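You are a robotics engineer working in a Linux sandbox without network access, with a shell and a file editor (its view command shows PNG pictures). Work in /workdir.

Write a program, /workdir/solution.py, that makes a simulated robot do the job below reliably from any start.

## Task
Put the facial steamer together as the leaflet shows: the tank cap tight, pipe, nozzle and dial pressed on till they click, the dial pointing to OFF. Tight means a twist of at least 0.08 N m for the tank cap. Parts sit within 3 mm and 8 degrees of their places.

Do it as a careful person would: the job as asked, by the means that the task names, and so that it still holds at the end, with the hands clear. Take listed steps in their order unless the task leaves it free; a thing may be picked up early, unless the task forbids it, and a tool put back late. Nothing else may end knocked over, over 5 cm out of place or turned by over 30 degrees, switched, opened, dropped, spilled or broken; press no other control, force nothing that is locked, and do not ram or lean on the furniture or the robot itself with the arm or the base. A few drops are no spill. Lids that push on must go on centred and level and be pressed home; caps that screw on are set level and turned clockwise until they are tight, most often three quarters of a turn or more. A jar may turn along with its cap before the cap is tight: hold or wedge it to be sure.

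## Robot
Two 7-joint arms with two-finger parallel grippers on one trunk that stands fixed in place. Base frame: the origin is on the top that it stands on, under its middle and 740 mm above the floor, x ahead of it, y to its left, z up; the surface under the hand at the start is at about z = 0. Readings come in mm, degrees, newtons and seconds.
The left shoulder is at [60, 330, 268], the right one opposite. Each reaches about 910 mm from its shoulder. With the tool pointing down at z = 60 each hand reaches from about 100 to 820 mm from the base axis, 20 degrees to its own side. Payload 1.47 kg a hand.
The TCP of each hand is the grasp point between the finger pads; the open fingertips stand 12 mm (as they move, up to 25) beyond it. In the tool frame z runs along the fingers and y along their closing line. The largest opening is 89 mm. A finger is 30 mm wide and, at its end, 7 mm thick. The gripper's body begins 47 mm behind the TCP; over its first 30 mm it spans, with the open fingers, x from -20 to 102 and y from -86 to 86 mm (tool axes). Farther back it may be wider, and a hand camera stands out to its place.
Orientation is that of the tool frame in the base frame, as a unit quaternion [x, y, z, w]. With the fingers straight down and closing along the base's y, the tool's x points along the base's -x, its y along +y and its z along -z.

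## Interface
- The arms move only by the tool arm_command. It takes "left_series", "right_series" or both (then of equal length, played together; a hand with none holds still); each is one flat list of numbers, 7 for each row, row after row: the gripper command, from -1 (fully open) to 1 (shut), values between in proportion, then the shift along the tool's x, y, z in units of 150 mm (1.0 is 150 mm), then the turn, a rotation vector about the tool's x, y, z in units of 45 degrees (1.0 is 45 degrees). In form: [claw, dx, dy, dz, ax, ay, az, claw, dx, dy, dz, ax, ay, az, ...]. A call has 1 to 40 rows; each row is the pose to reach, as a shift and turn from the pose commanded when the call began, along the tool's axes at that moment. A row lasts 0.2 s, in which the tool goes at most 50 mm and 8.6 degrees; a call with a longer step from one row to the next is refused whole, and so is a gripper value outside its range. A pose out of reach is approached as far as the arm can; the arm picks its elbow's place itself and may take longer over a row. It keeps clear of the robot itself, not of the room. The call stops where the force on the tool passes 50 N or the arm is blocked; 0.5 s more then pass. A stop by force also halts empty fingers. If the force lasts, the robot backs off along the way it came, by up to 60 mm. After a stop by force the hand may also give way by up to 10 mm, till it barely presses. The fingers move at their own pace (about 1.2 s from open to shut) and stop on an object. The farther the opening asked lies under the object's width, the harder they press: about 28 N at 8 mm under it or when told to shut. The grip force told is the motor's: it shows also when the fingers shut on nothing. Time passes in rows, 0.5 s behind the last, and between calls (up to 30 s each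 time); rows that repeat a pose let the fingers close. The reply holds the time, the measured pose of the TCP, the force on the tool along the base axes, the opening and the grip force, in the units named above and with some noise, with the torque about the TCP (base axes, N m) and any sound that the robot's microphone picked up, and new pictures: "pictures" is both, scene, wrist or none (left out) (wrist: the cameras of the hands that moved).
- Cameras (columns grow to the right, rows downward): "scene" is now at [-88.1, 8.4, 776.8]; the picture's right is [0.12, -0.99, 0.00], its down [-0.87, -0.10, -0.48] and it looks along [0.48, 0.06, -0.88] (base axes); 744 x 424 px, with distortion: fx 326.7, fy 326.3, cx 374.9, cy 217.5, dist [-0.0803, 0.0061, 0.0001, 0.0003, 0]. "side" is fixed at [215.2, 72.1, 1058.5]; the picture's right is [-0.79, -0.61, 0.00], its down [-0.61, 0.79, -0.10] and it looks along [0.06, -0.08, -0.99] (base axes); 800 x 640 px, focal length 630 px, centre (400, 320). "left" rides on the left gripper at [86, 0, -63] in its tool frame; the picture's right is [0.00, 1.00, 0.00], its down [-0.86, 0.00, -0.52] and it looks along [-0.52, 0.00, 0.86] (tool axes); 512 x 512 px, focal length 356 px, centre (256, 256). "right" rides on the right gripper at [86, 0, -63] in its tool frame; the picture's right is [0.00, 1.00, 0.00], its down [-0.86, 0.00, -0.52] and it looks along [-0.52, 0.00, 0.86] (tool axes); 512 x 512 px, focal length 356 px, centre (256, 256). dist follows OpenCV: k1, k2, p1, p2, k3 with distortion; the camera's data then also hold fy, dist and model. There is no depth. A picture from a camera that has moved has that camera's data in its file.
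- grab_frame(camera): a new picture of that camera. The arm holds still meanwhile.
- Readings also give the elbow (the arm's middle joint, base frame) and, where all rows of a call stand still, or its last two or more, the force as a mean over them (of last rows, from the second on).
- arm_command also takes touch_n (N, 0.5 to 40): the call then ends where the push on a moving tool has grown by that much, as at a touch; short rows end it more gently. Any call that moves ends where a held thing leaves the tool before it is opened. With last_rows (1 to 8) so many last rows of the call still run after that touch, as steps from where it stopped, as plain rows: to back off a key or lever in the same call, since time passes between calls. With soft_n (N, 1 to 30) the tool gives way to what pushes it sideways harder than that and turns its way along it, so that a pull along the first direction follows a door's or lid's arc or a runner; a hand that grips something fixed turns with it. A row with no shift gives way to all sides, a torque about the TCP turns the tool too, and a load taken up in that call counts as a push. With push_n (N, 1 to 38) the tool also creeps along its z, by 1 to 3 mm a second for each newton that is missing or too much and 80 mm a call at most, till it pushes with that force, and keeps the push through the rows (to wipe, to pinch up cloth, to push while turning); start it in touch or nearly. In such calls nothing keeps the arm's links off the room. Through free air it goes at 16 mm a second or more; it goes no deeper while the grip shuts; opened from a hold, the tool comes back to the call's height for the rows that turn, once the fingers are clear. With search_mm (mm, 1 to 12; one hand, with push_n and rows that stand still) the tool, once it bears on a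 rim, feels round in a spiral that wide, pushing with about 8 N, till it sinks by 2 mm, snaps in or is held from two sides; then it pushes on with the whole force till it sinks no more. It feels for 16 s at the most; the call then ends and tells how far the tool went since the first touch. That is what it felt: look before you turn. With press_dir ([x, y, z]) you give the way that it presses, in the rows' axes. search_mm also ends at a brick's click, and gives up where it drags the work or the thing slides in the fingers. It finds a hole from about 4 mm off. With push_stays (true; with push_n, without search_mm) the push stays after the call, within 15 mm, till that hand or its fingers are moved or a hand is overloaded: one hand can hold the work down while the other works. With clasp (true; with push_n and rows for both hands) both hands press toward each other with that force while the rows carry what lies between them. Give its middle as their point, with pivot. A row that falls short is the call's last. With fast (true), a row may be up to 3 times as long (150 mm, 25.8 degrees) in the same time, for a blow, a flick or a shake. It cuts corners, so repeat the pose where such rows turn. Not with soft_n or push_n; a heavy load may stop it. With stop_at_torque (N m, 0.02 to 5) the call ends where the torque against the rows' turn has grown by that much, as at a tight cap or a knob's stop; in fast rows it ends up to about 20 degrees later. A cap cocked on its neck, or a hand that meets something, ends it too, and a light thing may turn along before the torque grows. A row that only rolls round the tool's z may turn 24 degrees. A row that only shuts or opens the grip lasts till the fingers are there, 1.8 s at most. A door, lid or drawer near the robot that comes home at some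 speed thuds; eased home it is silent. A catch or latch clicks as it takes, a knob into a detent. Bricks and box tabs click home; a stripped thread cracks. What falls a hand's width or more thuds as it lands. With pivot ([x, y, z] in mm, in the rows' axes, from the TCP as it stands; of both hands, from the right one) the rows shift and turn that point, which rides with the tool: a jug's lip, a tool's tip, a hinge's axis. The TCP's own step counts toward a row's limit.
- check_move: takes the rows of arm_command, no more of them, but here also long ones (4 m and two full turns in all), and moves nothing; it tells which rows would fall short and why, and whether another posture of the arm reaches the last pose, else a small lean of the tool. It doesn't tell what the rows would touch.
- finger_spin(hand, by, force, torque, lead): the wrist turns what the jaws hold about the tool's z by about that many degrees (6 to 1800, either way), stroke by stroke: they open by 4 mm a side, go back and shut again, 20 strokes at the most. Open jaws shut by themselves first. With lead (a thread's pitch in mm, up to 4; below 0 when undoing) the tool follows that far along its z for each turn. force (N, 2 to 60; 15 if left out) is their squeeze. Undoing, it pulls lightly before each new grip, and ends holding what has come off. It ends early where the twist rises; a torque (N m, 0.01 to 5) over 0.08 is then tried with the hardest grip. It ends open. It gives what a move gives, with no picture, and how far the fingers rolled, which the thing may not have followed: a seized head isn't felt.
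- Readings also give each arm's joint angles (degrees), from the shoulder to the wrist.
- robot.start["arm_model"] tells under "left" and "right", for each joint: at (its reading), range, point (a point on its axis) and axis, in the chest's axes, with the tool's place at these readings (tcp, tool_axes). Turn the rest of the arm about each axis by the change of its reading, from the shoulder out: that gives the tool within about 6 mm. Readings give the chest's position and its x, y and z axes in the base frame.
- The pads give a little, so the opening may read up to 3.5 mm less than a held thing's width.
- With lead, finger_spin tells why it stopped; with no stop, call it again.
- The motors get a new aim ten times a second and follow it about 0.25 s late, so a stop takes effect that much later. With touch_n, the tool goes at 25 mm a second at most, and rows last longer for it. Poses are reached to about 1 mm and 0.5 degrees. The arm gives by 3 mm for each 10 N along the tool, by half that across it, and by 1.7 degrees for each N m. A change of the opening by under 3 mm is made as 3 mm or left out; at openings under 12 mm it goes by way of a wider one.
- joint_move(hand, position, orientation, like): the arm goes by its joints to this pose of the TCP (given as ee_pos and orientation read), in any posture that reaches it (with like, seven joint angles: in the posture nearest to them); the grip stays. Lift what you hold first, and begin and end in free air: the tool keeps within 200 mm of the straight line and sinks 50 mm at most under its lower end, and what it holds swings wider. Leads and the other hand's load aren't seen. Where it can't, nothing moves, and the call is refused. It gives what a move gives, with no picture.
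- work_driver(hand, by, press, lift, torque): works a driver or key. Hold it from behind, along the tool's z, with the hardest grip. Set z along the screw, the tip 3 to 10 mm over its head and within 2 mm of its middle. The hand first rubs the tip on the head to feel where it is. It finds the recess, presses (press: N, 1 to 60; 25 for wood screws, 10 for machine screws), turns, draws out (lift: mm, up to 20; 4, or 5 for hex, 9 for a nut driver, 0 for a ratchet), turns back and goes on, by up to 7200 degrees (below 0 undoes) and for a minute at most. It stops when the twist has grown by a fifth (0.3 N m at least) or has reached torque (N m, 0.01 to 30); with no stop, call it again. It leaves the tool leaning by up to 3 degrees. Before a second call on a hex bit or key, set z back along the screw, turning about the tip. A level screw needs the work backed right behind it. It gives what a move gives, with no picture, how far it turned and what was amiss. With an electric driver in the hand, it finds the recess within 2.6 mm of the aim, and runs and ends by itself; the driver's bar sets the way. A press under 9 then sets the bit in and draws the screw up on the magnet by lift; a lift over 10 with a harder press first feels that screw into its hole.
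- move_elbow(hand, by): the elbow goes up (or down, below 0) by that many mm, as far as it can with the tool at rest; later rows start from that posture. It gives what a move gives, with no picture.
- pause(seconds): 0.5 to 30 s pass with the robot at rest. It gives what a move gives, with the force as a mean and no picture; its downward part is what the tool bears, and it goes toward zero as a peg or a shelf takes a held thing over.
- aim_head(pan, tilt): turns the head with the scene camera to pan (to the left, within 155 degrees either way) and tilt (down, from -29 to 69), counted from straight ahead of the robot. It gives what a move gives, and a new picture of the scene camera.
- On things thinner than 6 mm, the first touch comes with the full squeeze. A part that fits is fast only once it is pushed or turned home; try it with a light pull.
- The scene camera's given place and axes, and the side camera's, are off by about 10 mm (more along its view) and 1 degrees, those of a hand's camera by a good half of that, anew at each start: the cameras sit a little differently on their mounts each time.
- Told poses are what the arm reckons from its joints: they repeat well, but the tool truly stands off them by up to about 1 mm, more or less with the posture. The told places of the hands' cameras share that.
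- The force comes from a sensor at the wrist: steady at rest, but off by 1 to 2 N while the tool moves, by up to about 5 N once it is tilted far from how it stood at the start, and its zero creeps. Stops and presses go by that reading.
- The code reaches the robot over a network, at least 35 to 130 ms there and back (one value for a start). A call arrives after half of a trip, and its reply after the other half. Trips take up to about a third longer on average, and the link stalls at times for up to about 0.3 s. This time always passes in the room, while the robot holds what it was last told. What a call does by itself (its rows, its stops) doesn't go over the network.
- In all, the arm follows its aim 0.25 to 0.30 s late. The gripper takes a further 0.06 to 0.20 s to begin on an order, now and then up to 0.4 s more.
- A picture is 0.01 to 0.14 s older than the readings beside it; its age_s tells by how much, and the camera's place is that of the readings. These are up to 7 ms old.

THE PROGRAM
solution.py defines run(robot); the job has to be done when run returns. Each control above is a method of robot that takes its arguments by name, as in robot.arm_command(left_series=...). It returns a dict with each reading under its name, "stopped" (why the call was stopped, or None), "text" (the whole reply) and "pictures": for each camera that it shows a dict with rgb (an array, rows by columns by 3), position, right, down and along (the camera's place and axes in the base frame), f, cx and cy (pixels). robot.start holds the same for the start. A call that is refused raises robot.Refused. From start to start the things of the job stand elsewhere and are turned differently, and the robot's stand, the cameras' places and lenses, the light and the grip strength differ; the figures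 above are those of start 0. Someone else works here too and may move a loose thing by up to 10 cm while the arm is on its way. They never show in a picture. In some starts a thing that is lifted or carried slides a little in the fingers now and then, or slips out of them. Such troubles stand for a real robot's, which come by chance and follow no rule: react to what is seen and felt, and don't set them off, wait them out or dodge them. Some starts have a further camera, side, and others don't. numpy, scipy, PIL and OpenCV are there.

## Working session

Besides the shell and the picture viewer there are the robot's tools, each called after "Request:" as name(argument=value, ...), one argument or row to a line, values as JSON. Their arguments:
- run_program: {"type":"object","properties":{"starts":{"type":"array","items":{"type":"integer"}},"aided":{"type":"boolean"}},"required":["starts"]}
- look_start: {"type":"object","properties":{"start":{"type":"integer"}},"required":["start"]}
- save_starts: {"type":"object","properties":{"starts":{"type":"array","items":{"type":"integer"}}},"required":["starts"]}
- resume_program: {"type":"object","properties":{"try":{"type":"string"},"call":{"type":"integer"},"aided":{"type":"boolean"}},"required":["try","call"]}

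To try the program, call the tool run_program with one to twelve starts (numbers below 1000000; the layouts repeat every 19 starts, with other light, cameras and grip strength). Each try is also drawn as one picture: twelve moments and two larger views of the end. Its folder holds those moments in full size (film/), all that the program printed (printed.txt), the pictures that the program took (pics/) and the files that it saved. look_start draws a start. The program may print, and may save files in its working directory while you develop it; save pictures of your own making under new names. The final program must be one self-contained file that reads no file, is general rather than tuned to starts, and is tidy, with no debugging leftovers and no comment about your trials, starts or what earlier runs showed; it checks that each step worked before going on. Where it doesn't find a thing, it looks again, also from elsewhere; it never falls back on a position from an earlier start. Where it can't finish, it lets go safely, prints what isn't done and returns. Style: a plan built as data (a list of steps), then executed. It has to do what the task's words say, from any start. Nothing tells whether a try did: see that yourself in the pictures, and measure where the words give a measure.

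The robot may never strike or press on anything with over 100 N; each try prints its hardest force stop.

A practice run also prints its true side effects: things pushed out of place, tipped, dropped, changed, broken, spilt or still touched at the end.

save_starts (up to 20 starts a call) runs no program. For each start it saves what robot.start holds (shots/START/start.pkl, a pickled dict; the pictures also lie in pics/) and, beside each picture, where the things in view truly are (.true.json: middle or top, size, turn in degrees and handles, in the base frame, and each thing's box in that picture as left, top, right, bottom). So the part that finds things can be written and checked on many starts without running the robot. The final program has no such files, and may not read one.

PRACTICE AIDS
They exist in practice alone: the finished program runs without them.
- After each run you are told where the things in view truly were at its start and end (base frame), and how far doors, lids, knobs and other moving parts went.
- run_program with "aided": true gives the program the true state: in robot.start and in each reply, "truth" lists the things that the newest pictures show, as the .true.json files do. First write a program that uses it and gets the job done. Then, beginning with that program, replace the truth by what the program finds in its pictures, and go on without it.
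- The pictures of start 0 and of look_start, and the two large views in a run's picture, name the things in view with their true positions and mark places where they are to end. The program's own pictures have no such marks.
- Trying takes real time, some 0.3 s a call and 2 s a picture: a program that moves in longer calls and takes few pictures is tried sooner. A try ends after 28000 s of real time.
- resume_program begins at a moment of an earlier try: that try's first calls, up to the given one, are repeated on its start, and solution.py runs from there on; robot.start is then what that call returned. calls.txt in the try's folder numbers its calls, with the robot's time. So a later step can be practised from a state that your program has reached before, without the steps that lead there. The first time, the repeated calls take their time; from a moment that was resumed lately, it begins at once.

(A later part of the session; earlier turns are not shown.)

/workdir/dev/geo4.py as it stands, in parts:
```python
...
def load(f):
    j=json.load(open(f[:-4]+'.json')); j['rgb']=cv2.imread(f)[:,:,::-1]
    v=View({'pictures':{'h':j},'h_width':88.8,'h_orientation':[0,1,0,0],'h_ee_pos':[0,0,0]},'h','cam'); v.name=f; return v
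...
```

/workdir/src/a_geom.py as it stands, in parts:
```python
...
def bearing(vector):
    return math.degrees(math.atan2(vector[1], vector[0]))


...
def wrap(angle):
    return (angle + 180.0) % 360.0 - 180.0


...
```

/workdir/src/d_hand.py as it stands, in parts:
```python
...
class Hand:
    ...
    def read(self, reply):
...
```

View /workdir/start0/pics/000_scene.png

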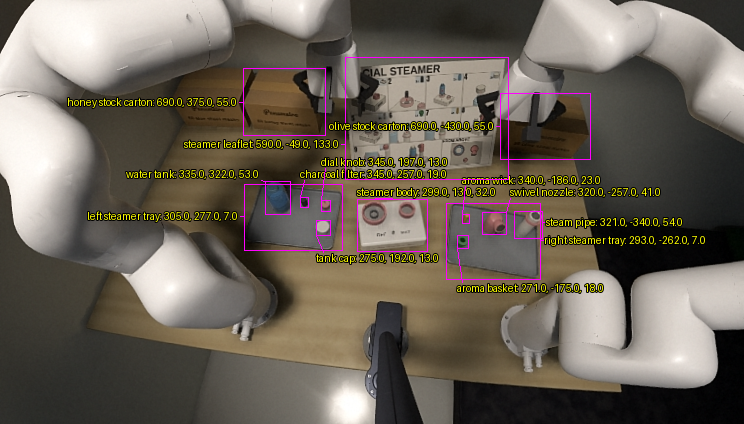

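```bash
cd /workdir && ls runs; grep -rh "'text'" runs/*/printed.txt | grep -v "fall short: row" | cut -c1-400 | head -5; grep -rh "no row\|would" runs/*/printed.txt | cut -c1-250 | sort | uniq -c | sort -rn | head -8; cat dev/e12.py dev/e13.py; grep -n "check_move" dev/e*.py
```

```text
002_start0
003_start0
004_start0
004_start14
004_start2
005_start14
006_start10
006_start13
006_start16
006_start3
007_start10
008_start3
009_start3
010_start3
011_start3
012_start3
013_start3
014_start3
015_start3
016_start3
      2 {'stopped': None, 'text': 'left hand would fall short: row 3 (row 3: the arm is stretched; short by 297.0 mm and 0.0 degrees; no clear posture reaches the last pose from here)', 'left hand would fall short': 'row 3 (row 3: the arm is stretched; short
      2   90 ok | (row 6: the arm would meet the other arm; short by 17.0 mm and 2.0 degrees; no clear posture reaches the last pose from here; it does with the tool tu
      2   180 ok | (row 7: the arm would meet the other arm; short by 47.0 mm and 7.0 degrees; no clear posture reaches the last pose from here; it does with the tool tu
      1 {'stopped': None, 'text': 'left hand would fall short: row 3 (row 3: the arm is stretched; short by 303.0 mm and 0.0 degrees; no clear posture reaches the last pose from here)', 'left hand would fall short': 'row 3 (row 3: the arm is stretched; short
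      1  R 0 (row 13: the arm would meet the robot's body; short by 9.0 mm and 0.0 degrees; another posture of the arm reaches the last pose) | (row 12: the arm would meet the robot's body; short by 10.0 mm and 0.0 degrees; another posture of the arm reaches
      1  R -45 ok | (row 12: the arm would meet the robot's body; short by 49.0 mm and 0.0 degrees; no clear posture reaches the last pose from here; it does with the too
      1   90 ok | (row 7: the arm would meet the other arm; short by 53.0 mm and 6.0 degrees; no clear posture reaches the last pose from here; it does with the tool tu
      1   90 ok | (row 7: the arm would meet the other arm; short by 42.0 mm and 5.0 degrees; no clear posture reaches the last pose from here; it does with the tool tu
def tip(w): return float(np.interp(w,[0,12,24,36,52,70,89],[24.4,25.3,25.2,24.6,22.7,18.5,12.3]))
def run(robot):
    L = Arm(robot, 'left')
    L.claw = claw_for(6)
    T = {}
    def tr(*ns):
        for t in robot.grab_frame(camera='side')['truth']: T[t['name']] = t
        for t in robot.grab_frame(camera='left')['truth']: T[t['name']] = t
        print('   truth', [(n[:9], T[n]['centre'], T[n]['yaw'], T[n]['tilt'], T[n]['foot_top_z']) for n in ns if n in T])
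    def say(A, tag, rep):
        extra = [l for l in rep['text'].split('\n') if not l.startswith(('left', 'right', 'chest', 'head', 't:'))]
        print(tag, A.mp, round(yaw_of(A.mR), 1), 'F', A.F, 'T', A.T.tolist(), 'w', A.w, [e[:50] for e in extra])
    for f in (4, 8, 14):
        say(L, 'push %d' % f, L.send([(L.claw, L.p, L.R)] * 8, push_n=f)); tr('charcoal filter')
    L.move(claw=claw_for(26), hold=3); L.move([L.p[0], L.p[1], 230]); tr('charcoal filter', 'dial knob', 'steamer body')
    c = np.array(T['dial knob']['centre'])
    L.move([c[0], c[1], 200], down(90), claw_for(44)); L.shot('dial pre', [c[0], c[1], 80]); tr('dial knob')
    c = np.array(T['dial knob']['centre'])
    L.move([c[0], c[1], 4 + 6 + tip(24)], step=15)
    say(L, 'grip', L.shot('dial grip', claw=claw_for(14), hold=5))
    say(L, 'lift', L.shot('dial held', [c[0], c[1], 200])); tr('dial knob')
    b = T['steamer body']; xy = np.array(b['centre']) * [1, 1, 0] + Rot.from_euler('z', b['yaw'], degrees=True).apply([0, -37, 0])
    yaw = 90 + b['yaw'] - T['dial knob']['yaw']
    L.move([xy[0], xy[1], 200], down(yaw)); L.shot('dial over', [xy[0], xy[1], 110]); tr('dial knob')
    L.move([xy[0], xy[1], 92])
    say(L, 'touch', L.move([xy[0], xy[1], 70], step=3, touch_n=3)); tr('dial knob')
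    for f in (4, 8, 12, 16):
        say(L, 'push %d' % f, L.send([(L.claw, L.p, L.R)] * 6, push_n=f)); tr('dial knob')
    L.move(claw=claw_for(36), hold=3); L.shot('dial done', L.p + [0, 0, 50]); tr('dial knob', 'steamer body')
    save()
def run(robot):
    L = Arm(robot, 'left')
    T = {}
    def tr(*ns):
        for t in robot.grab_frame(camera='side')['truth']: T[t['name']] = t
        for t in robot.grab_frame(camera='left')['truth']: T[t['name']] = t
        print('   truth', [(n[:9], T[n]['centre'], T[n]['yaw'], T[n]['tilt'], T[n]['foot_top_z']) for n in ns if n in T])
    def say(A, tag, rep):
        extra = [l for l in rep['text'].split('\n') if not l.startswith(('left', 'right', 'chest', 'head', 't:'))]
        print(tag, A.mp, round(yaw_of(A.mR), 1), 'F', A.F, 'T', A.T.tolist(), 'w', A.w, [e[:50] for e in extra])
    L.move([209.5, 41, 95], claw=1, hold=6)
    say(L, 'touch', L.move([209.5, 41, 80], step=3, touch_n=3)); tr('dial knob')
    for f in (6, 12, 20, 30, 38):
        say(L, 'push %d' % f, L.send([(L.claw, L.p, L.R)] * 6, push_n=f)); tr('dial knob')
    L.move(L.p + [0, 0, 15]); L.move(claw=claw_for(40), hold=3); tr('dial knob')
    L.move([209.5, 41, 75]); say(L, 'grip', L.move(claw=claw_for(14), hold=4))
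    for k in range(4):
        say(L, 'turn', L.move(R=L.R * Rot.from_euler('z', 5, degrees=True), hold=2)); tr('dial knob')
    for k in range(6):
        say(L, 'turn', L.move(R=L.R * Rot.from_euler('z', -5, degrees=True), hold=2)); tr('dial knob')
    say(L, 'pull', L.move(L.p + [0, 0, 5], step=1, touch_n=4, hold=0)); tr('dial knob', 'steamer body')
    L.move(claw=claw_for(40), hold=3); L.move(L.p + [0, 0, 40]); tr('dial knob', 'steamer body')
dev/e3.py:8:    print(robot.check_move(left_series=L.rows([(-1, [c[0], c[1], 150], down(90)), (-1, [c[0], c[1], 150], down(179)), (-1, [1000, c[1], 150], down(179))])))
dev/e6.py:9:        r = robot.check_move(**{A.side + '_series': A.rows(poses)})
```

```bash
cd /workdir && python dev/tab.py 2>/dev/null | head -80; cat dev/tab.py
```

```text
== 0 ['scene', 'right', 'left', 'side'] [6.7, 61.3] [437.3, 151.2, 287.2] [411.3, -212.6, 292.1] [-0.1, -0.1, 268.1] [-88.1   8.4 776.8] (424, 744, 3) 326.7 355.7 None
    aroma basket [271.0, -175.0, 18.0] [29.0, 29.0, 28.0] -95.0 0 
    aroma wick [340.0, -186.0, 23.0] [12.0, 12.0, 37.0] -95.0 0 
    charcoal filter [345.0, 257.0, 19.0] [16.0, 16.0, 30.0] -90.0 0 
    dial knob [345.0, 197.0, 13.0] [24.0, 24.0, 17.0] -150.0 0 
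    honey stock carton [690.0, 375.0, 55.0] [220.0, 160.0, 110.0] -91.0 0 
    left steamer tray [305.0, 277.0, 7.0] [240.0, 180.0, 14.0] -90.0 0 
    olive stock carton [690.0, -430.0, 55.0] [220.0, 160.0, 110.0] -92.0 0 
    right steamer tray [293.0, -262.0, 7.0] [240.0, 180.0, 14.0] -95.0 0 
    steam pipe [321.0, -340.0, 54.0] [40.0, 40.0, 100.0] -95.0 0 
    steamer body [299.0, 13.0, 32.0] [170.0, 125.0, 63.0] -78.0 0 
    steamer leaflet [590.0, -49.0, 133.0] [420.0, 193.0, 265.0] -77.0 0 
    swivel nozzle [320.0, -257.0, 41.0] [40.0, 58.0, 74.0] -75.0 0 
    tank cap [275.0, 192.0, 13.0] [36.0, 36.0, 17.0] -90.0 0 
    water tank [335.0, 322.0, 53.0] [52.0, 52.0, 98.0] -90.0 0 
== 1 ['scene', 'right', 'left', 'side'] [-16.7, 65.7] [389.3, -43.5, 286.2] [67.8, -730.3, 357.3] [0.1, -0.0, 267.8] [-96.8 -18.9 771.4] (424, 744, 3) 323.1 355.7 None
    aroma basket [172.0, -442.0, 18.0] [29.0, 29.0, 28.0] -84.0 0 
    aroma wick [242.0, -439.0, 23.0] [12.0, 12.0, 37.0] -84.0 0 
    charcoal filter [245.0, 57.0, 19.0] [16.0, 16.0, 30.0] -90.0 0 
    dial knob [245.0, -3.0, 13.0] [24.0, 24.0, 17.0] -150.0 0 
    honey stock carton [590.0, 175.0, 55.0] [220.0, 160.0, 110.0] -91.0 0 
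    left steamer tray [205.0, 77.0, 7.0] [240.0, 180.0, 14.0] -90.0 0 
    right steamer tray [210.0, -523.0, 7.0] [240.0, 180.0, 14.0] -84.0 0 
    steam pipe [253.0, -594.0, 54.0] [40.0, 40.0, 100.0] -84.0 0 
    steamer body [180.0, -160.0, 32.0] [170.0, 125.0, 63.0] -90.0 0 
    steamer leaflet [488.0, -223.0, 133.0] [420.0, 193.0, 265.0] -103.0 0 
    swivel nozzle [236.0, -513.0, 41.0] [40.0, 58.0, 74.0] -64.0 0 
    tank cap [175.0, -8.0, 13.0] [36.0, 36.0, 17.0] -90.0 0 
    water tank [235.0, 122.0, 53.0] [52.0, 52.0, 98.0] -90.0 0 
== 2 ['scene', 'right', 'left', 'side'] [-1.9, 61.0] [441.1, 141.2, 289.6] [349.4, -176.0, 331.4] [-0.0, -0.0, 268.0] [-87.3  -2.5 777.1] (424, 744, 3) 352.7 355.7 None
    aroma basket [273.0, -227.0, 18.0] [29.0, 29.0, 28.0] -76.0 0 
    aroma wick [342.0, -215.0, 23.0] [12.0, 12.0, 37.0] -76.0 0 
    charcoal filter [345.0, 257.0, 19.0] [16.0, 16.0, 30.0] -90.0 0 
    dial knob [345.0, 197.0, 13.0] [24.0, 24.0, 17.0] -150.0 0 
    honey stock carton [690.0, 375.0, 55.0] [220.0, 160.0, 110.0] -91.0 0 
    left steamer tray [305.0, 277.0, 7.0] [240.0, 180.0, 14.0] -90.0 0 
    right steamer tray [323.0, -302.0, 7.0] [240.0, 180.0, 14.0] -76.0 0 
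    steam pipe [375.0, -367.0, 54.0] [40.0, 40.0, 100.0] -76.0 0 
    steamer body [299.0, 24.0, 32.0] [170.0, 125.0, 63.0] -91.0 0 
    steamer leaflet [608.0, -7.0, 133.0] [420.0, 193.0, 265.0] -98.0 0 
    swivel nozzle [347.0, -289.0, 41.0] [40.0, 58.0, 74.0] -56.0 0 
    tank cap [275.0, 192.0, 13.0] [36.0, 36.0, 17.0] -90.0 0 
    water tank [335.0, 322.0, 53.0] [52.0, 52.0, 98.0] -90.0 0 
== 3 ['scene', 'right', 'left', 'side'] [-4.6, 61.5] [424.2, 185.1, 272.2] [379.9, -93.6, 286.8] [-0.0, -0.1, 268.0] [-88.1  -5.7 776.6] (424, 744, 3) 319.1 355.7 None
    aroma basket [216.0, -193.0, 18.0] [29.0, 29.0, 28.0] -92.0 0 
    aroma wick [286.0, -201.0, 23.0] [12.0, 12.0, 37.0] -92.0 0 
    charcoal filter [295.0, 307.0, 19.0] [16.0, 16.0, 30.0] -90.0 0 
    dial knob [295.0, 247.0, 13.0] [24.0, 24.0, 17.0] -150.0 0 
    honey stock carton [640.0, 425.0, 55.0] [220.0, 160.0, 110.0] -91.0 0 
    left steamer tray [255.0, 327.0, 7.0] [240.0, 180.0, 14.0] -90.0 0 
    right steamer tray [243.0, -279.0, 7.0] [240.0, 180.0, 14.0] -92.0 0 
    steam pipe [275.0, -356.0, 54.0] [40.0, 40.0, 100.0] -92.0 0 
    steamer body [246.0, 41.0, 32.0] [170.0, 125.0, 63.0] -90.0 0 
    steamer leaflet [540.0, -33.0, 133.0] [420.0, 193.0, 265.0] -85.0 0 
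    swivel nozzle [270.0, -273.0, 41.0] [40.0, 58.0, 74.0] -72.0 0 
    tank cap [225.0, 242.0, 13.0] [36.0, 36.0, 17.0] -90.0 0 
    water tank [285.0, 372.0, 53.0] [52.0, 52.0, 98.0] -90.0 0 
== 4 ['scene', 'right', 'left', 'side'] [-4.0, 65.0] [345.4, 185.0, 343.3] [456.6, -77.2, 260.0] [0.0, 0.1, 268.0] [-93.   -4.6 772.4] (424, 744, 3) 324.7 355.7 None
    aroma basket [216.0, -169.0, 18.0] [29.0, 29.0, 28.0] -88.0 0 
    aroma wick [286.0, -171.0, 23.0] [12.0, 12.0, 37.0] -88.0 0 
    charcoal filter [295.0, 307.0, 19.0] [16.0, 16.0, 30.0] -90.0 0 
    dial knob [295.0, 247.0, 13.0] [24.0, 24.0, 17.0] -150.0 0 
    left steamer tray [255.0, 327.0, 7.0] [240.0, 180.0, 14.0] -90.0 0 
    olive stock carton [640.0, -380.0, 55.0] [220.0, 160.0, 110.0] -92.0 0 
    right steamer tray [249.0, -253.0, 7.0] [240.0, 180.0, 14.0] -88.0 0 
    steam pipe [287.0, -326.0, 54.0] [40.0, 40.0, 100.0] -88.0 0 
    steamer body [259.0, 73.0, 32.0] [170.0, 125.0, 63.0] -109.0 0 
    steamer leaflet [522.0, -5.0, 133.0] [420.0, 193.0, 265.0] -105.0 0 
    swivel nozzle [276.0, -244.0, 41.0] [40.0, 58.0, 74.0] -68.0 0 
    tank cap [225.0, 242.0, 13.0] [36.0, 36.0, 17.0] -90.0 0 
    water tank [285.0, 372.0, 53.0] [52.0, 52.0, 98.0] -90.0 0 
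== 5 ['scene', 'right', 'left', 'side'] [5.4, 62.7] [414.7, 205.6, 279.0] [445.0, -127.2, 264.4] [-0.0, 0.0, 268.0] [-90.    6.7 775. ] (424, 744, 3) 384.1 355.7 None
    aroma basket [220.0, -197.0, 18.0] [29.0, 29.0, 28.0] -76.0 0 
    aroma wick [289.0, -185.0, 23.0] [12.0, 12.0, 37.0] -76.0 0 
    charcoal filter [295.0, 307.0, 19.0] [16.0, 16.0, 30.0] -90.0 0 
    dial knob [295.0, 247.0, 13.0] [24.0, 24.0, 17.0] -150.0 0 
    honey stock carton [640.0, 425.0, 55.0] [220.0, 160.0, 110.0] -91.0 0 
    left steamer tray [255.0, 327.0, 7.0] [240.0, 180.0, 14.0] -90.0 0 
    olive stock carton [640.0, -380.0, 55.0] [220.0, 160.0, 110.0] -92.0 0 
    right steamer tray [270.0, -272.0, 7.0] [240.0, 180.0, 14.0] -76.0 0 
import json,pickle,glob
for s in range(19):
    d=pickle.load(open(f'shots/{s}/start.pkl','rb'))
    T={}
    for f in glob.glob(f'shots/{s}/pics/*.true.json'):
        for t in json.load(open(f))['things']: T[t['name']]=t
    print('==',s,list(d['pictures']),d['head pan, tilt'],d['left_ee_pos'],d['right_ee_pos'],d['chest position'],d['pictures']['scene']['position'],d['pictures']['scene']['rgb'].shape,d['pictures']['scene']['f'],d['pictures']['left']['f'], d['pictures']['left'].get('dist'))
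    for n,t in sorted(T.items()): print('   ',n,t['centre'],t['size'],t['yaw'],t['tilt'],{k:v for k,v in t.items() if k not in('name','centre','size','yaw','tilt','foot_top_z','box')} or '')
```

```bash
cd /workdir && cat dev/e6.py; cut -c1-420 runs/007_start10/printed.txt | head -50; cat dev/mont.py
```

```text
def run(robot):
    L, R = Arm(robot, 'left'), Arm(robot, 'right')
    T = {t['name']: t for t in robot.start['truth']}
    for A in (L, R): A.move([A.p[0], A.p[1], 330])
    def chk(A, p, yaw):
        p = np.array(p, float)
        hi = np.array([p[0], p[1], 300.])
        poses = [(-1, q, Q) for q, Q in A.path(hi, down(yaw), 60, 20)] + [(-1, np.array([p[0], p[1], z]), down(yaw)) for z in np.linspace(300, p[2], 5)[1:]]
        r = robot.check_move(**{A.side + '_series': A.rows(poses)})
        t = r['text']
        return 'ok' if 'fall short' not in t or 'no row' in t else t[t.index('('):][:150]
    c = np.array(T['steamer body']['centre'])
    L.move([300, 50, 330], L.facing([300, 50], 0))
    for park in ([250, -560, 330], [60, -700, 330], [60, -800, 330], [-150, -650, 330]):
        R.move(park, R.facing(park, 0)); print('park', park, R.q, R.rep['right_elbow'], R.err)
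        for yaw in (0, 45, 90, 135, 180, 225, 270):
            print(' ', yaw, chk(L, [c[0] + 20, c[1] + 43, 80], yaw), '|', chk(L, [c[0] - 40, c[1], 70], yaw))
    R.move([300, -500, 330], R.facing([300, -500], 0))
    L.move([300, 330, 330], L.facing([300, 330], 0))
    for yaw in (0, -45, -90, -135, -180, -225, -270):
        print(' R', yaw, chk(R, [c[0] + 20, c[1] - 43, 140], yaw), '|', chk(R, [174, -459, 40], yaw))
park [250, -560, 330] [-44.7 -35.5  -4.2 131.7  -2.3  83.8   2.2] [-34.1, -243.0, 537.0] [-0.2  0.1  0. ]
  0 (row 8: the arm would meet the other arm; short by 18.0 mm and 0.0 degrees; another posture of the arm reaches the last pose) | (row 6: the arm would meet the other arm; short by 21.0 mm and 8.0 degrees; no clear posture reaches the last pose from here; it does with the tool tu
  45 (row 6: the arm would meet the other arm; short by 7.0 mm and 0.0 degrees; another posture of the arm reaches the last pose) | (row 7: the arm would meet the other arm; short by 23.0 mm and 5.0 degrees; no clear posture reaches the last pose from here; it does with the tool tu
  90 ok | (row 7: the arm would meet the other arm; short by 53.0 mm and 6.0 degrees; no clear posture reaches the last pose from here; it does with the tool tu
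  135 (row 7: the arm would meet the other arm; short by 28.0 mm and 0.0 degrees; another posture of the arm reaches the last pose) | (row 7: the arm would meet the other arm; short by 52.0 mm and 0.0 degrees; no clear posture reaches the last pose from here; it does with the tool tu
  180 ok | (row 7: the arm would meet the other arm; short by 17.0 mm and 2.0 degrees; no clear posture reaches the last pose from here; it does with the tool tu
  225 ok | (row 7: the arm would meet the other arm; short by 13.0 mm and 3.0 degrees; no clear posture reaches the last pose from here; it does with the tool tu
  270 ok | (row 7: the arm would meet the other arm; short by 39.0 mm and 15.0 degrees; no clear posture reaches the last pose from here; it does with the tool t
park [60, -700, 330] [-61.1 -23.2 -23.3 120.9  -9.   80.8   8.8] [7.0, -278.1, 556.0] [ 1.1 -0.2 -0.6]
  0 (row 7: the arm would meet the other arm; short by 6.0 mm and 3.0 degrees; another posture of the arm reaches the last pose) | (row 6: the arm would meet the other arm; short by 42.0 mm and 15.0 degrees; no clear posture reaches the last pose from here; it does with the tool t
  45 (row 5: the arm would meet the other arm; short by 14.0 mm and 4.0 degrees; another posture of the arm reaches the last pose) | (row 6: the arm would meet the other arm; short by 25.0 mm and 6.0 degrees; no clear posture reaches the last pose from here; it does with the tool tu
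  90 ok | (row 6: the arm would meet the other arm; short by 17.0 mm and 2.0 degrees; no clear posture reaches the last pose from here; it does with the tool tu
  135 (row 6: the arm would meet the other arm; short by 40.0 mm and 0.0 degrees; another posture of the arm reaches the last pose) | (row 6: the arm would meet the other arm; short by 25.0 mm and 0.0 degrees; no clear posture reaches the last pose from here; it does with the tool tu
  180 ok | (row 7: the arm would meet the other arm; short by 44.0 mm and 6.0 degrees; no clear posture reaches the last pose from here; it does with the tool tu
  225 ok | (row 7: the arm would meet the other arm; short by 41.0 mm and 11.0 degrees; no clear posture reaches the last pose from here; it does with the tool t
  270 ok | (row 7: the arm would meet the other arm; short by 41.0 mm and 15.0 degrees; no clear posture reaches the last pose from here; it does with the tool t
park [60, -800, 330] [-59.8  -2.3 -29.5 102.4  -1.2  79.6   1. ] [55.1, -372.2, 563.2] [0.3 0.4 0.6]
  0 ok | (row 6: the arm would meet the other arm; short by 39.0 mm and 14.0 degrees; no clear posture reaches the last pose from here; it does with the tool t
  45 (row 5: the arm would meet the other arm; short by 18.0 mm and 5.0 degrees; another posture of the arm reaches the last pose) | (row 6: the arm would meet the other arm; short by 31.0 mm and 8.0 degrees; no clear posture reaches the last pose from here; it does with the tool tu
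  90 ok | (row 7: the arm would meet the other arm; short by 42.0 mm and 5.0 degrees; no clear posture reaches the last pose from here; it does with the tool tu
  135 (row 6: the arm would meet the other arm; short by 38.0 mm and 0.0 degrees; another posture of the arm reaches the last pose) | (row 6: the arm would meet the other arm; short by 22.0 mm and 0.0 degrees; no clear posture reaches the last pose from here; it does with the tool tu
  180 ok | (row 7: the arm would meet the other arm; short by 47.0 mm and 7.0 degrees; no clear posture reaches the last pose from here; it does with the tool tu
  225 ok | (row 7: the arm would meet the other arm; short by 40.0 mm and 11.0 degrees; no clear posture reaches the last pose from here; it does with the tool t
  270 ok | (row 7: the arm would meet the other arm; short by 34.0 mm and 14.0 degrees; no clear posture reaches the last pose from here; it does with the tool t
park [-150, -650, 330] [-78.9 -24.6 -35.8 119.  -14.1  81.3  13.1] [14.1, -254.1, 552.0] [-0.3  0.8 -0.2]
  0 (row 7: the arm would meet the other arm; short by 10.0 mm and 5.0 degrees; another posture of the arm reaches the last pose) | (row 6: the arm would meet the other arm; short by 50.0 mm and 18.0 degrees; no clear posture reaches the last pose from here; it does with the tool t
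  45 (row 5: the arm would meet the other arm; short by 24.0 mm and 7.0 degrees; another posture of the arm reaches the last pose) | (row 6: the arm would meet the other arm; short by 34.0 mm and 8.0 degrees; no clear posture reaches the last pose from here; it does with the tool tu
  90 ok | (row 6: the arm would meet the other arm; short by 17.0 mm and 2.0 degrees; no clear posture reaches the last pose from here; it does with the tool tu
  135 (row 5: the arm would meet the other arm; short by 8.0 mm and 0.0 degrees; another posture of the arm reaches the last pose) | (row 6: the arm would meet the other arm; short by 37.0 mm and 0.0 degrees; no clear posture reaches the last pose from here; it does with the tool tu
  180 ok | (row 7: the arm would meet the other arm; short by 47.0 mm and 7.0 degrees; no clear posture reaches the last pose from here; it does with the tool tu
  225 ok | (row 7: the arm would meet the other arm; short by 50.0 mm and 13.0 degrees; no clear posture reaches the last pose from here; it does with the tool t
  270 ok | (row 7: the arm would meet the other arm; short by 42.0 mm and 16.0 degrees; no clear posture reaches the last pose from here; it does with the tool t
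 R 0 (row 13: the arm would meet the robot's body; short by 9.0 mm and 0.0 degrees; another posture of the arm reaches the last pose) | (row 12: the arm would meet the robot's body; short by 10.0 mm and 0.0 degrees; another posture of the arm reaches the last pose)
 R -45 ok | (row 12: the arm would meet the robot's body; short by 49.0 mm and 0.0 degrees; no clear posture reaches the last pose from here; it does with the too
 R -90 ok | ok
 R -135 ok | ok
 R -180 ok | ok
 R -225 ok | ok
 R -270 ok | ok
import sys,cv2,numpy as np
out=sys.argv[1]; cols=int(sys.argv[2]); opts=sys.argv[3]; fs=sys.argv[4:]
ims=[]
for f in fs:
    im=cv2.imread(f)
    if 'r' in opts: im=im[::-1,::-1].copy()
    if 'b' in opts: im=np.clip(255*(im/255.)**0.7,0,255).astype(np.uint8)
    if 'h' in opts: im=cv2.resize(im,None,fx=.7,fy=.7,interpolation=cv2.INTER_AREA)
    if '2' in opts: im=cv2.resize(im,None,fx=2,fy=2,interpolation=cv2.INTER_CUBIC)
    cv2.putText(im,f.split('/')[-1][:-4],(5,14),0,.5,(0,255,255),1)
    ims.append(im)
h=max(i.shape[0] for i in ims); w=max(i.shape[1] for i in ims)
rows=(len(ims)+cols-1)//cols
M=np.zeros((rows*h,cols*w,3),np.uint8)
for k,i in enumerate(ims): M[k//cols*h:k//cols*h+i.shape[0],k%cols*w:k%cols*w+i.shape[1]]=i
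cv2.imwrite(out,M)
```

```bash
cd /workdir && python - <<'E'
exec(open('/workdir/dev/v.py').read())
L=pickle.load(open('runs/008_start3/log.pkl','rb'))
ims=[np.clip(255*(r['pictures'][s]['rgb'][::-1,::-1,::-1]/255.)**.7,0,255).astype(np.uint8) for t,s,r in L if t.endswith('over')]
L=pickle.load(open('runs/015_start3/log.pkl','rb'))
ims+=[np.clip(255*(r['pictures'][s]['rgb'][::-1,::-1,::-1]/255.)**.7,0,255).astype(np.uint8) for t,s,r in L if t.endswith('over')]
cv2.imwrite('dev/a.png',np.vstack([np.hstack(ims[k:k+4]) for k in (0,4)]))
E
```

```text
(no output)
```

View /workdir/dev/a.png

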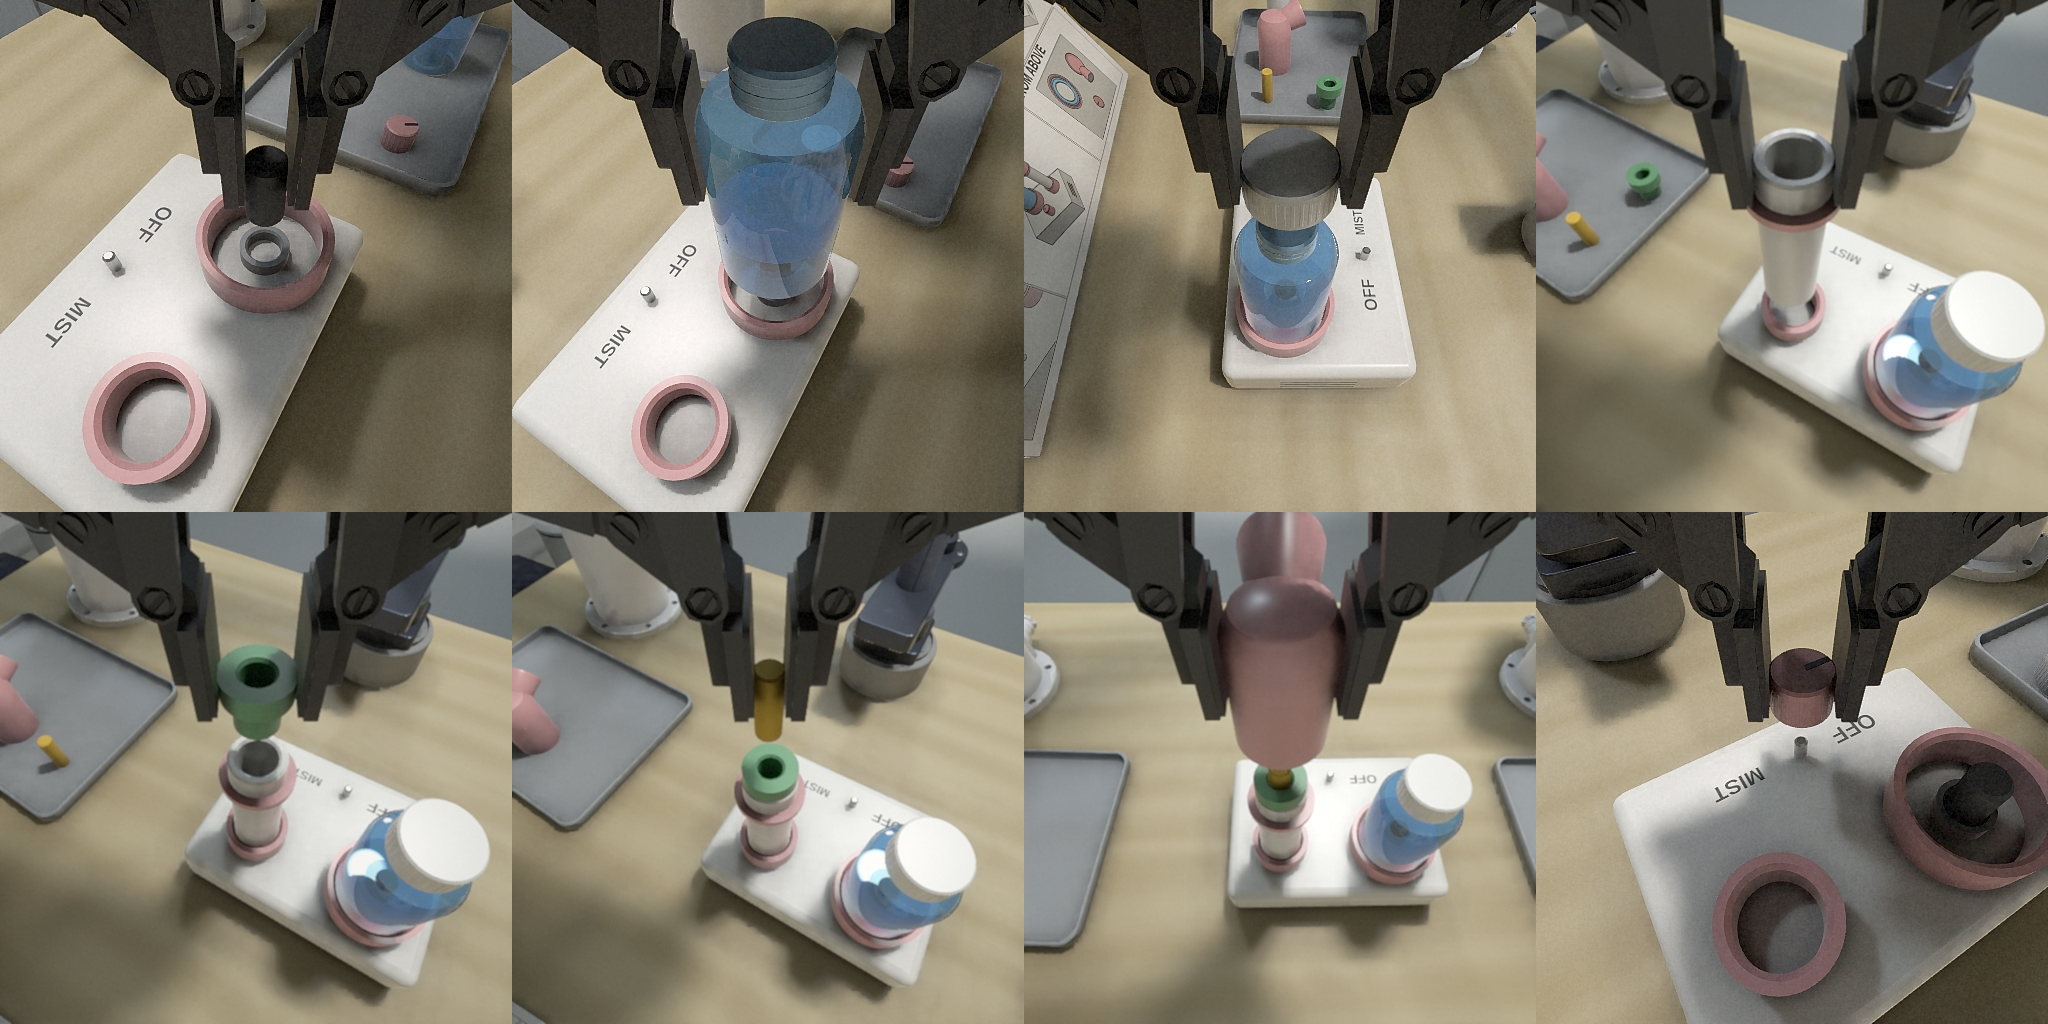

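```bash
cd /workdir && python - <<'E'
exec(open('/workdir/dev/v.py').read())
for s in range(19):
    d=pickle.load(open(f'shots/{s}/start.pkl','rb'))
    o=[]
    for side,sg in (('left',1),('right',-1)):
        p=np.array(d[side+'_ee_pos']); b=bearing(p-[60,330*sg,0])
        o.append('%s p%s bearing %.0f wrist %.0f j7 %.0f'%(side,p.round(),b,wrap(-b-180),sg*d[side+'_joint angles'][6]))
    print(s,o)
print(d['arm_model']['left'] if not isinstance(d['arm_model']['left'],dict) else {k:v for k,v in d['arm_model']['left'].items()})
E
cat runs/016_start3/printed.txt | cut -c1-200 | head -30
```

```text
0 ['left p[437. 151. 287.] bearing -25 wrist -155 j7 -152', 'right p[ 411. -213.  292.] bearing 18 wrist 162 j7 138']
1 ['left p[389. -44. 286.] bearing -49 wrist -131 j7 -131', 'right p[  68. -730.  357.] bearing -89 wrist -91 j7 -92']
2 ['left p[441. 141. 290.] bearing -26 wrist -154 j7 -152', 'right p[ 349. -176.  331.] bearing 28 wrist 152 j7 138']
3 ['left p[424. 185. 272.] bearing -22 wrist -158 j7 -139', 'right p[380. -94. 287.] bearing 36 wrist 144 j7 141']
4 ['left p[345. 185. 343.] bearing -27 wrist -153 j7 -134', 'right p[457. -77. 260.] bearing 33 wrist 147 j7 147']
5 ['left p[415. 206. 279.] bearing -19 wrist -161 j7 -155', 'right p[ 445. -127.  264.] bearing 28 wrist 152 j7 150']
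6 ['left p[366. 138. 346.] bearing -32 wrist -148 j7 -139', 'right p[ 372. -123.  339.] bearing 34 wrist 146 j7 138']
7 ['left p[412. 212. 324.] bearing -19 wrist -161 j7 -136', 'right p[379. -98. 344.] bearing 36 wrist 144 j7 141']
8 ['left p[344. 186. 349.] bearing -27 wrist -153 j7 -138', 'right p[ 443. -133.  285.] bearing 27 wrist 153 j7 148']
9 ['left p[457. -70. 235.] bearing -45 wrist -135 j7 -133', 'right p[  68. -730.  364.] bearing -89 wrist -91 j7 -91']
10 ['left p[320. -13. 352.] bearing -53 wrist -127 j7 -130', 'right p[  68. -730.  364.] bearing -89 wrist -91 j7 -93']
11 ['left p[318. -36. 366.] bearing -55 wrist -125 j7 -127', 'right p[  68. -730.  276.] bearing -89 wrist -91 j7 -91']
12 ['left p[517. -15. 257.] bearing -37 wrist -143 j7 -138', 'right p[  68. -730.  270.] bearing -89 wrist -91 j7 -91']
13 ['left p[320. -12. 361.] bearing -53 wrist -127 j7 -128', 'right p[ 327. -330.  357.] bearing 0 wrist 180 j7 144']
14 ['left p[407. 220. 286.] bearing -18 wrist -162 j7 -141', 'right p[ 407. -218.  270.] bearing 18 wrist 162 j7 138']
15 ['left p[412. 211. 301.] bearing -19 wrist -161 j7 -156', 'right p[ 371. -124.  315.] bearing 33 wrist 147 j7 142']
16 ['left p[341. 192. 350.] bearing -26 wrist -154 j7 -137', 'right p[380. -96. 347.] bearing 36 wrist 144 j7 141']
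17 ['left p[342. 192. 355.] bearing -26 wrist -154 j7 -135', 'right p[455. -84. 260.] bearing 32 wrist 148 j7 148']
18 ['left p[530. -10. 280.] bearing -36 wrist -144 j7 -139', 'right p[  68. -731.  271.] bearing -89 wrist -91 j7 -91']
{'at': [19.2, 21.68, 21.31, 81.59, -7.89, 78.16, -139.22], 'range': [[-175.0, 175.0], [-116.0, 118.0], [-175.0, 175.0], [-3.0, 181.0], [-175.0, 175.0], [-95.0, 178.0], [-175.0, 175.0]], 'point': [[60.0, 330.0, 0.0], [60.0, 330.0, 0.0], [162.2, 294.4, 272.3], [198.9, 261.5, 254.2], [471.7, 40.4, 259.4], [471.7, 40.4, 259.4], [529.3, -9.2, 162.4]], 'axis': [[0.0, 0.0, -1.0], [0.3288, 0.9444, 0.0], [-0.3488, 0.1214, -0.9293], [0.6253, 0.7688, -0.1343], [-0.7416, 0.6389, 0.2044], [0.6527, 0.7576, 0.0002], [-0.0007, 0.0004, 1.0]], 'slides': [False, False, False, False, False, False, False], 'tcp': [529.4, -9.3, 12.6], 'tool_axes': [[-1.0, -0.0005, -0.0007], [-0.0005, 1.0, -0.0004], [0.0007, -0.0004, -1.0]]}
touch [209.4  41.   87.8] 150.1 F [-0.3 -0.2  0.1] T [0.05, -0.02, 0.0] w 0.0 ['stopped in row 5 (left hand): the force on the too']
   truth [('dial knob', [209.0, 41.0, 55.0], -89.0, 0, [46.0, 63.0])]
push 6 [209.8  40.2  87.6] 150.1 F [-0.4  1.2  6. ] T [0.05, 0.04, 0.0] w 0.0 []
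   truth [('dial knob', [210.0, 41.0, 55.0], -89.0, 0, [46.0, 63.0])]
push 12 [209.8  40.1  87.5] 150.1 F [-1.7  3.1 11.4] T [0.12, 0.05, 0.0] w 0.0 []
   truth [('dial knob', [210.0, 41.0, 55.0], -89.0, 0, [46.0, 63.0])]
push 20 [209.8  40.   87.3] 150.1 F [-3.7  6.3 19.5] T [0.24, 0.1, 0.0] w 0.0 []
   truth [('dial knob', [210.0, 41.0, 55.0], -89.0, 1, [46.0, 63.0])]
push 30 [209.7  40.3  86.4] 150.0 F [-6.9 10.2 28.7] T [0.32, 0.13, -0.01] w 0.0 ['heard: snap']
   truth [('dial knob', [209.0, 41.0, 54.0], -89.0, 1, [45.0, 62.0])]
push 38 [209.7  40.2  86.4] 150.0 F [-8.9 13.9 37.8] T [0.43, 0.23, -0.01] w 0.0 []
   truth [('dial knob', [210.0, 41.0, 54.0], -89.0, 1, [45.0, 62.0])]
   truth [('dial knob', [210.0, 41.0, 54.0], -89.0, 0, [45.0, 62.0])]
grip [209.3  41.3  74.9] 150.0 F [-1.  -1.1  0. ] T [-0.04, 0.06, -0.03] w 24.0 []
turn [209.9  41.3  75.1] 145.6 F [-0.8 -2.1 -0.5] T [0.0, -0.01, 0.2] w 24.0 []
   truth [('dial knob', [210.0, 41.0, 54.0], -90.0, 0, [45.0, 62.0])]
turn [209.8  41.3  75.1] 140.1 F [-0.3 -1.1 -0.2] T [0.06, 0.01, 0.15] w 23.5 []
   truth [('dial knob', [210.0, 41.0, 54.0], -89.0, 0, [45.0, 62.0])]
turn [209.8  41.4  75.1] 135.2 F [-0.4 -0.3 -0. ] T [0.03, -0.04, 0.19] w 24.0 []
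   truth [('dial knob', [210.0, 41.0, 54.0], -90.0, 0, [45.0, 62.0])]
turn [209.9  41.2  75. ] 130.5 F [-0.2 -0.7 -0.4] T [0.03, -0.06, 0.29] w 23.5 []
   truth [('dial knob', [210.0, 41.0, 54.0], -90.0, 0, [45.0, 62.0])]
turn [209.7  41.3  75. ] 134.5 F [-0.1 -0.2 -0.1] T [0.07, 0.0, -0.18] w 23.5 []
   truth [('dial knob', [210.0, 41.0, 54.0], -89.0, 0, [45.0, 62.0])]
turn [209.8  41.3  75. ] 139.7 F [-0.2 -0.1 -0.3] T [0.05, -0.03, -0.31] w 23.5 []
   truth [('dial knob', [210.0, 41.0, 54.0], -89.0, 0, [45.0, 62.0])]
turn [209.8  41.3  75. ] 144.3 F [ 0.3  0.  -0.3] T [0.13, -0.04, -0.24] w 23.5 []
   truth [('dial knob', [210.0, 41.0, 54.0], -89.0, 0, [45.0, 62.0])]
turn [209.9  41.2  75. ] 149.7 F [-0.1 -0.2 -0.4] T [0.01, -0.04, -0.26] w 24.0 []
   truth [('dial knob', [210.0, 41.0, 54.0], -89.0, 0, [45.0, 62.0])]
```

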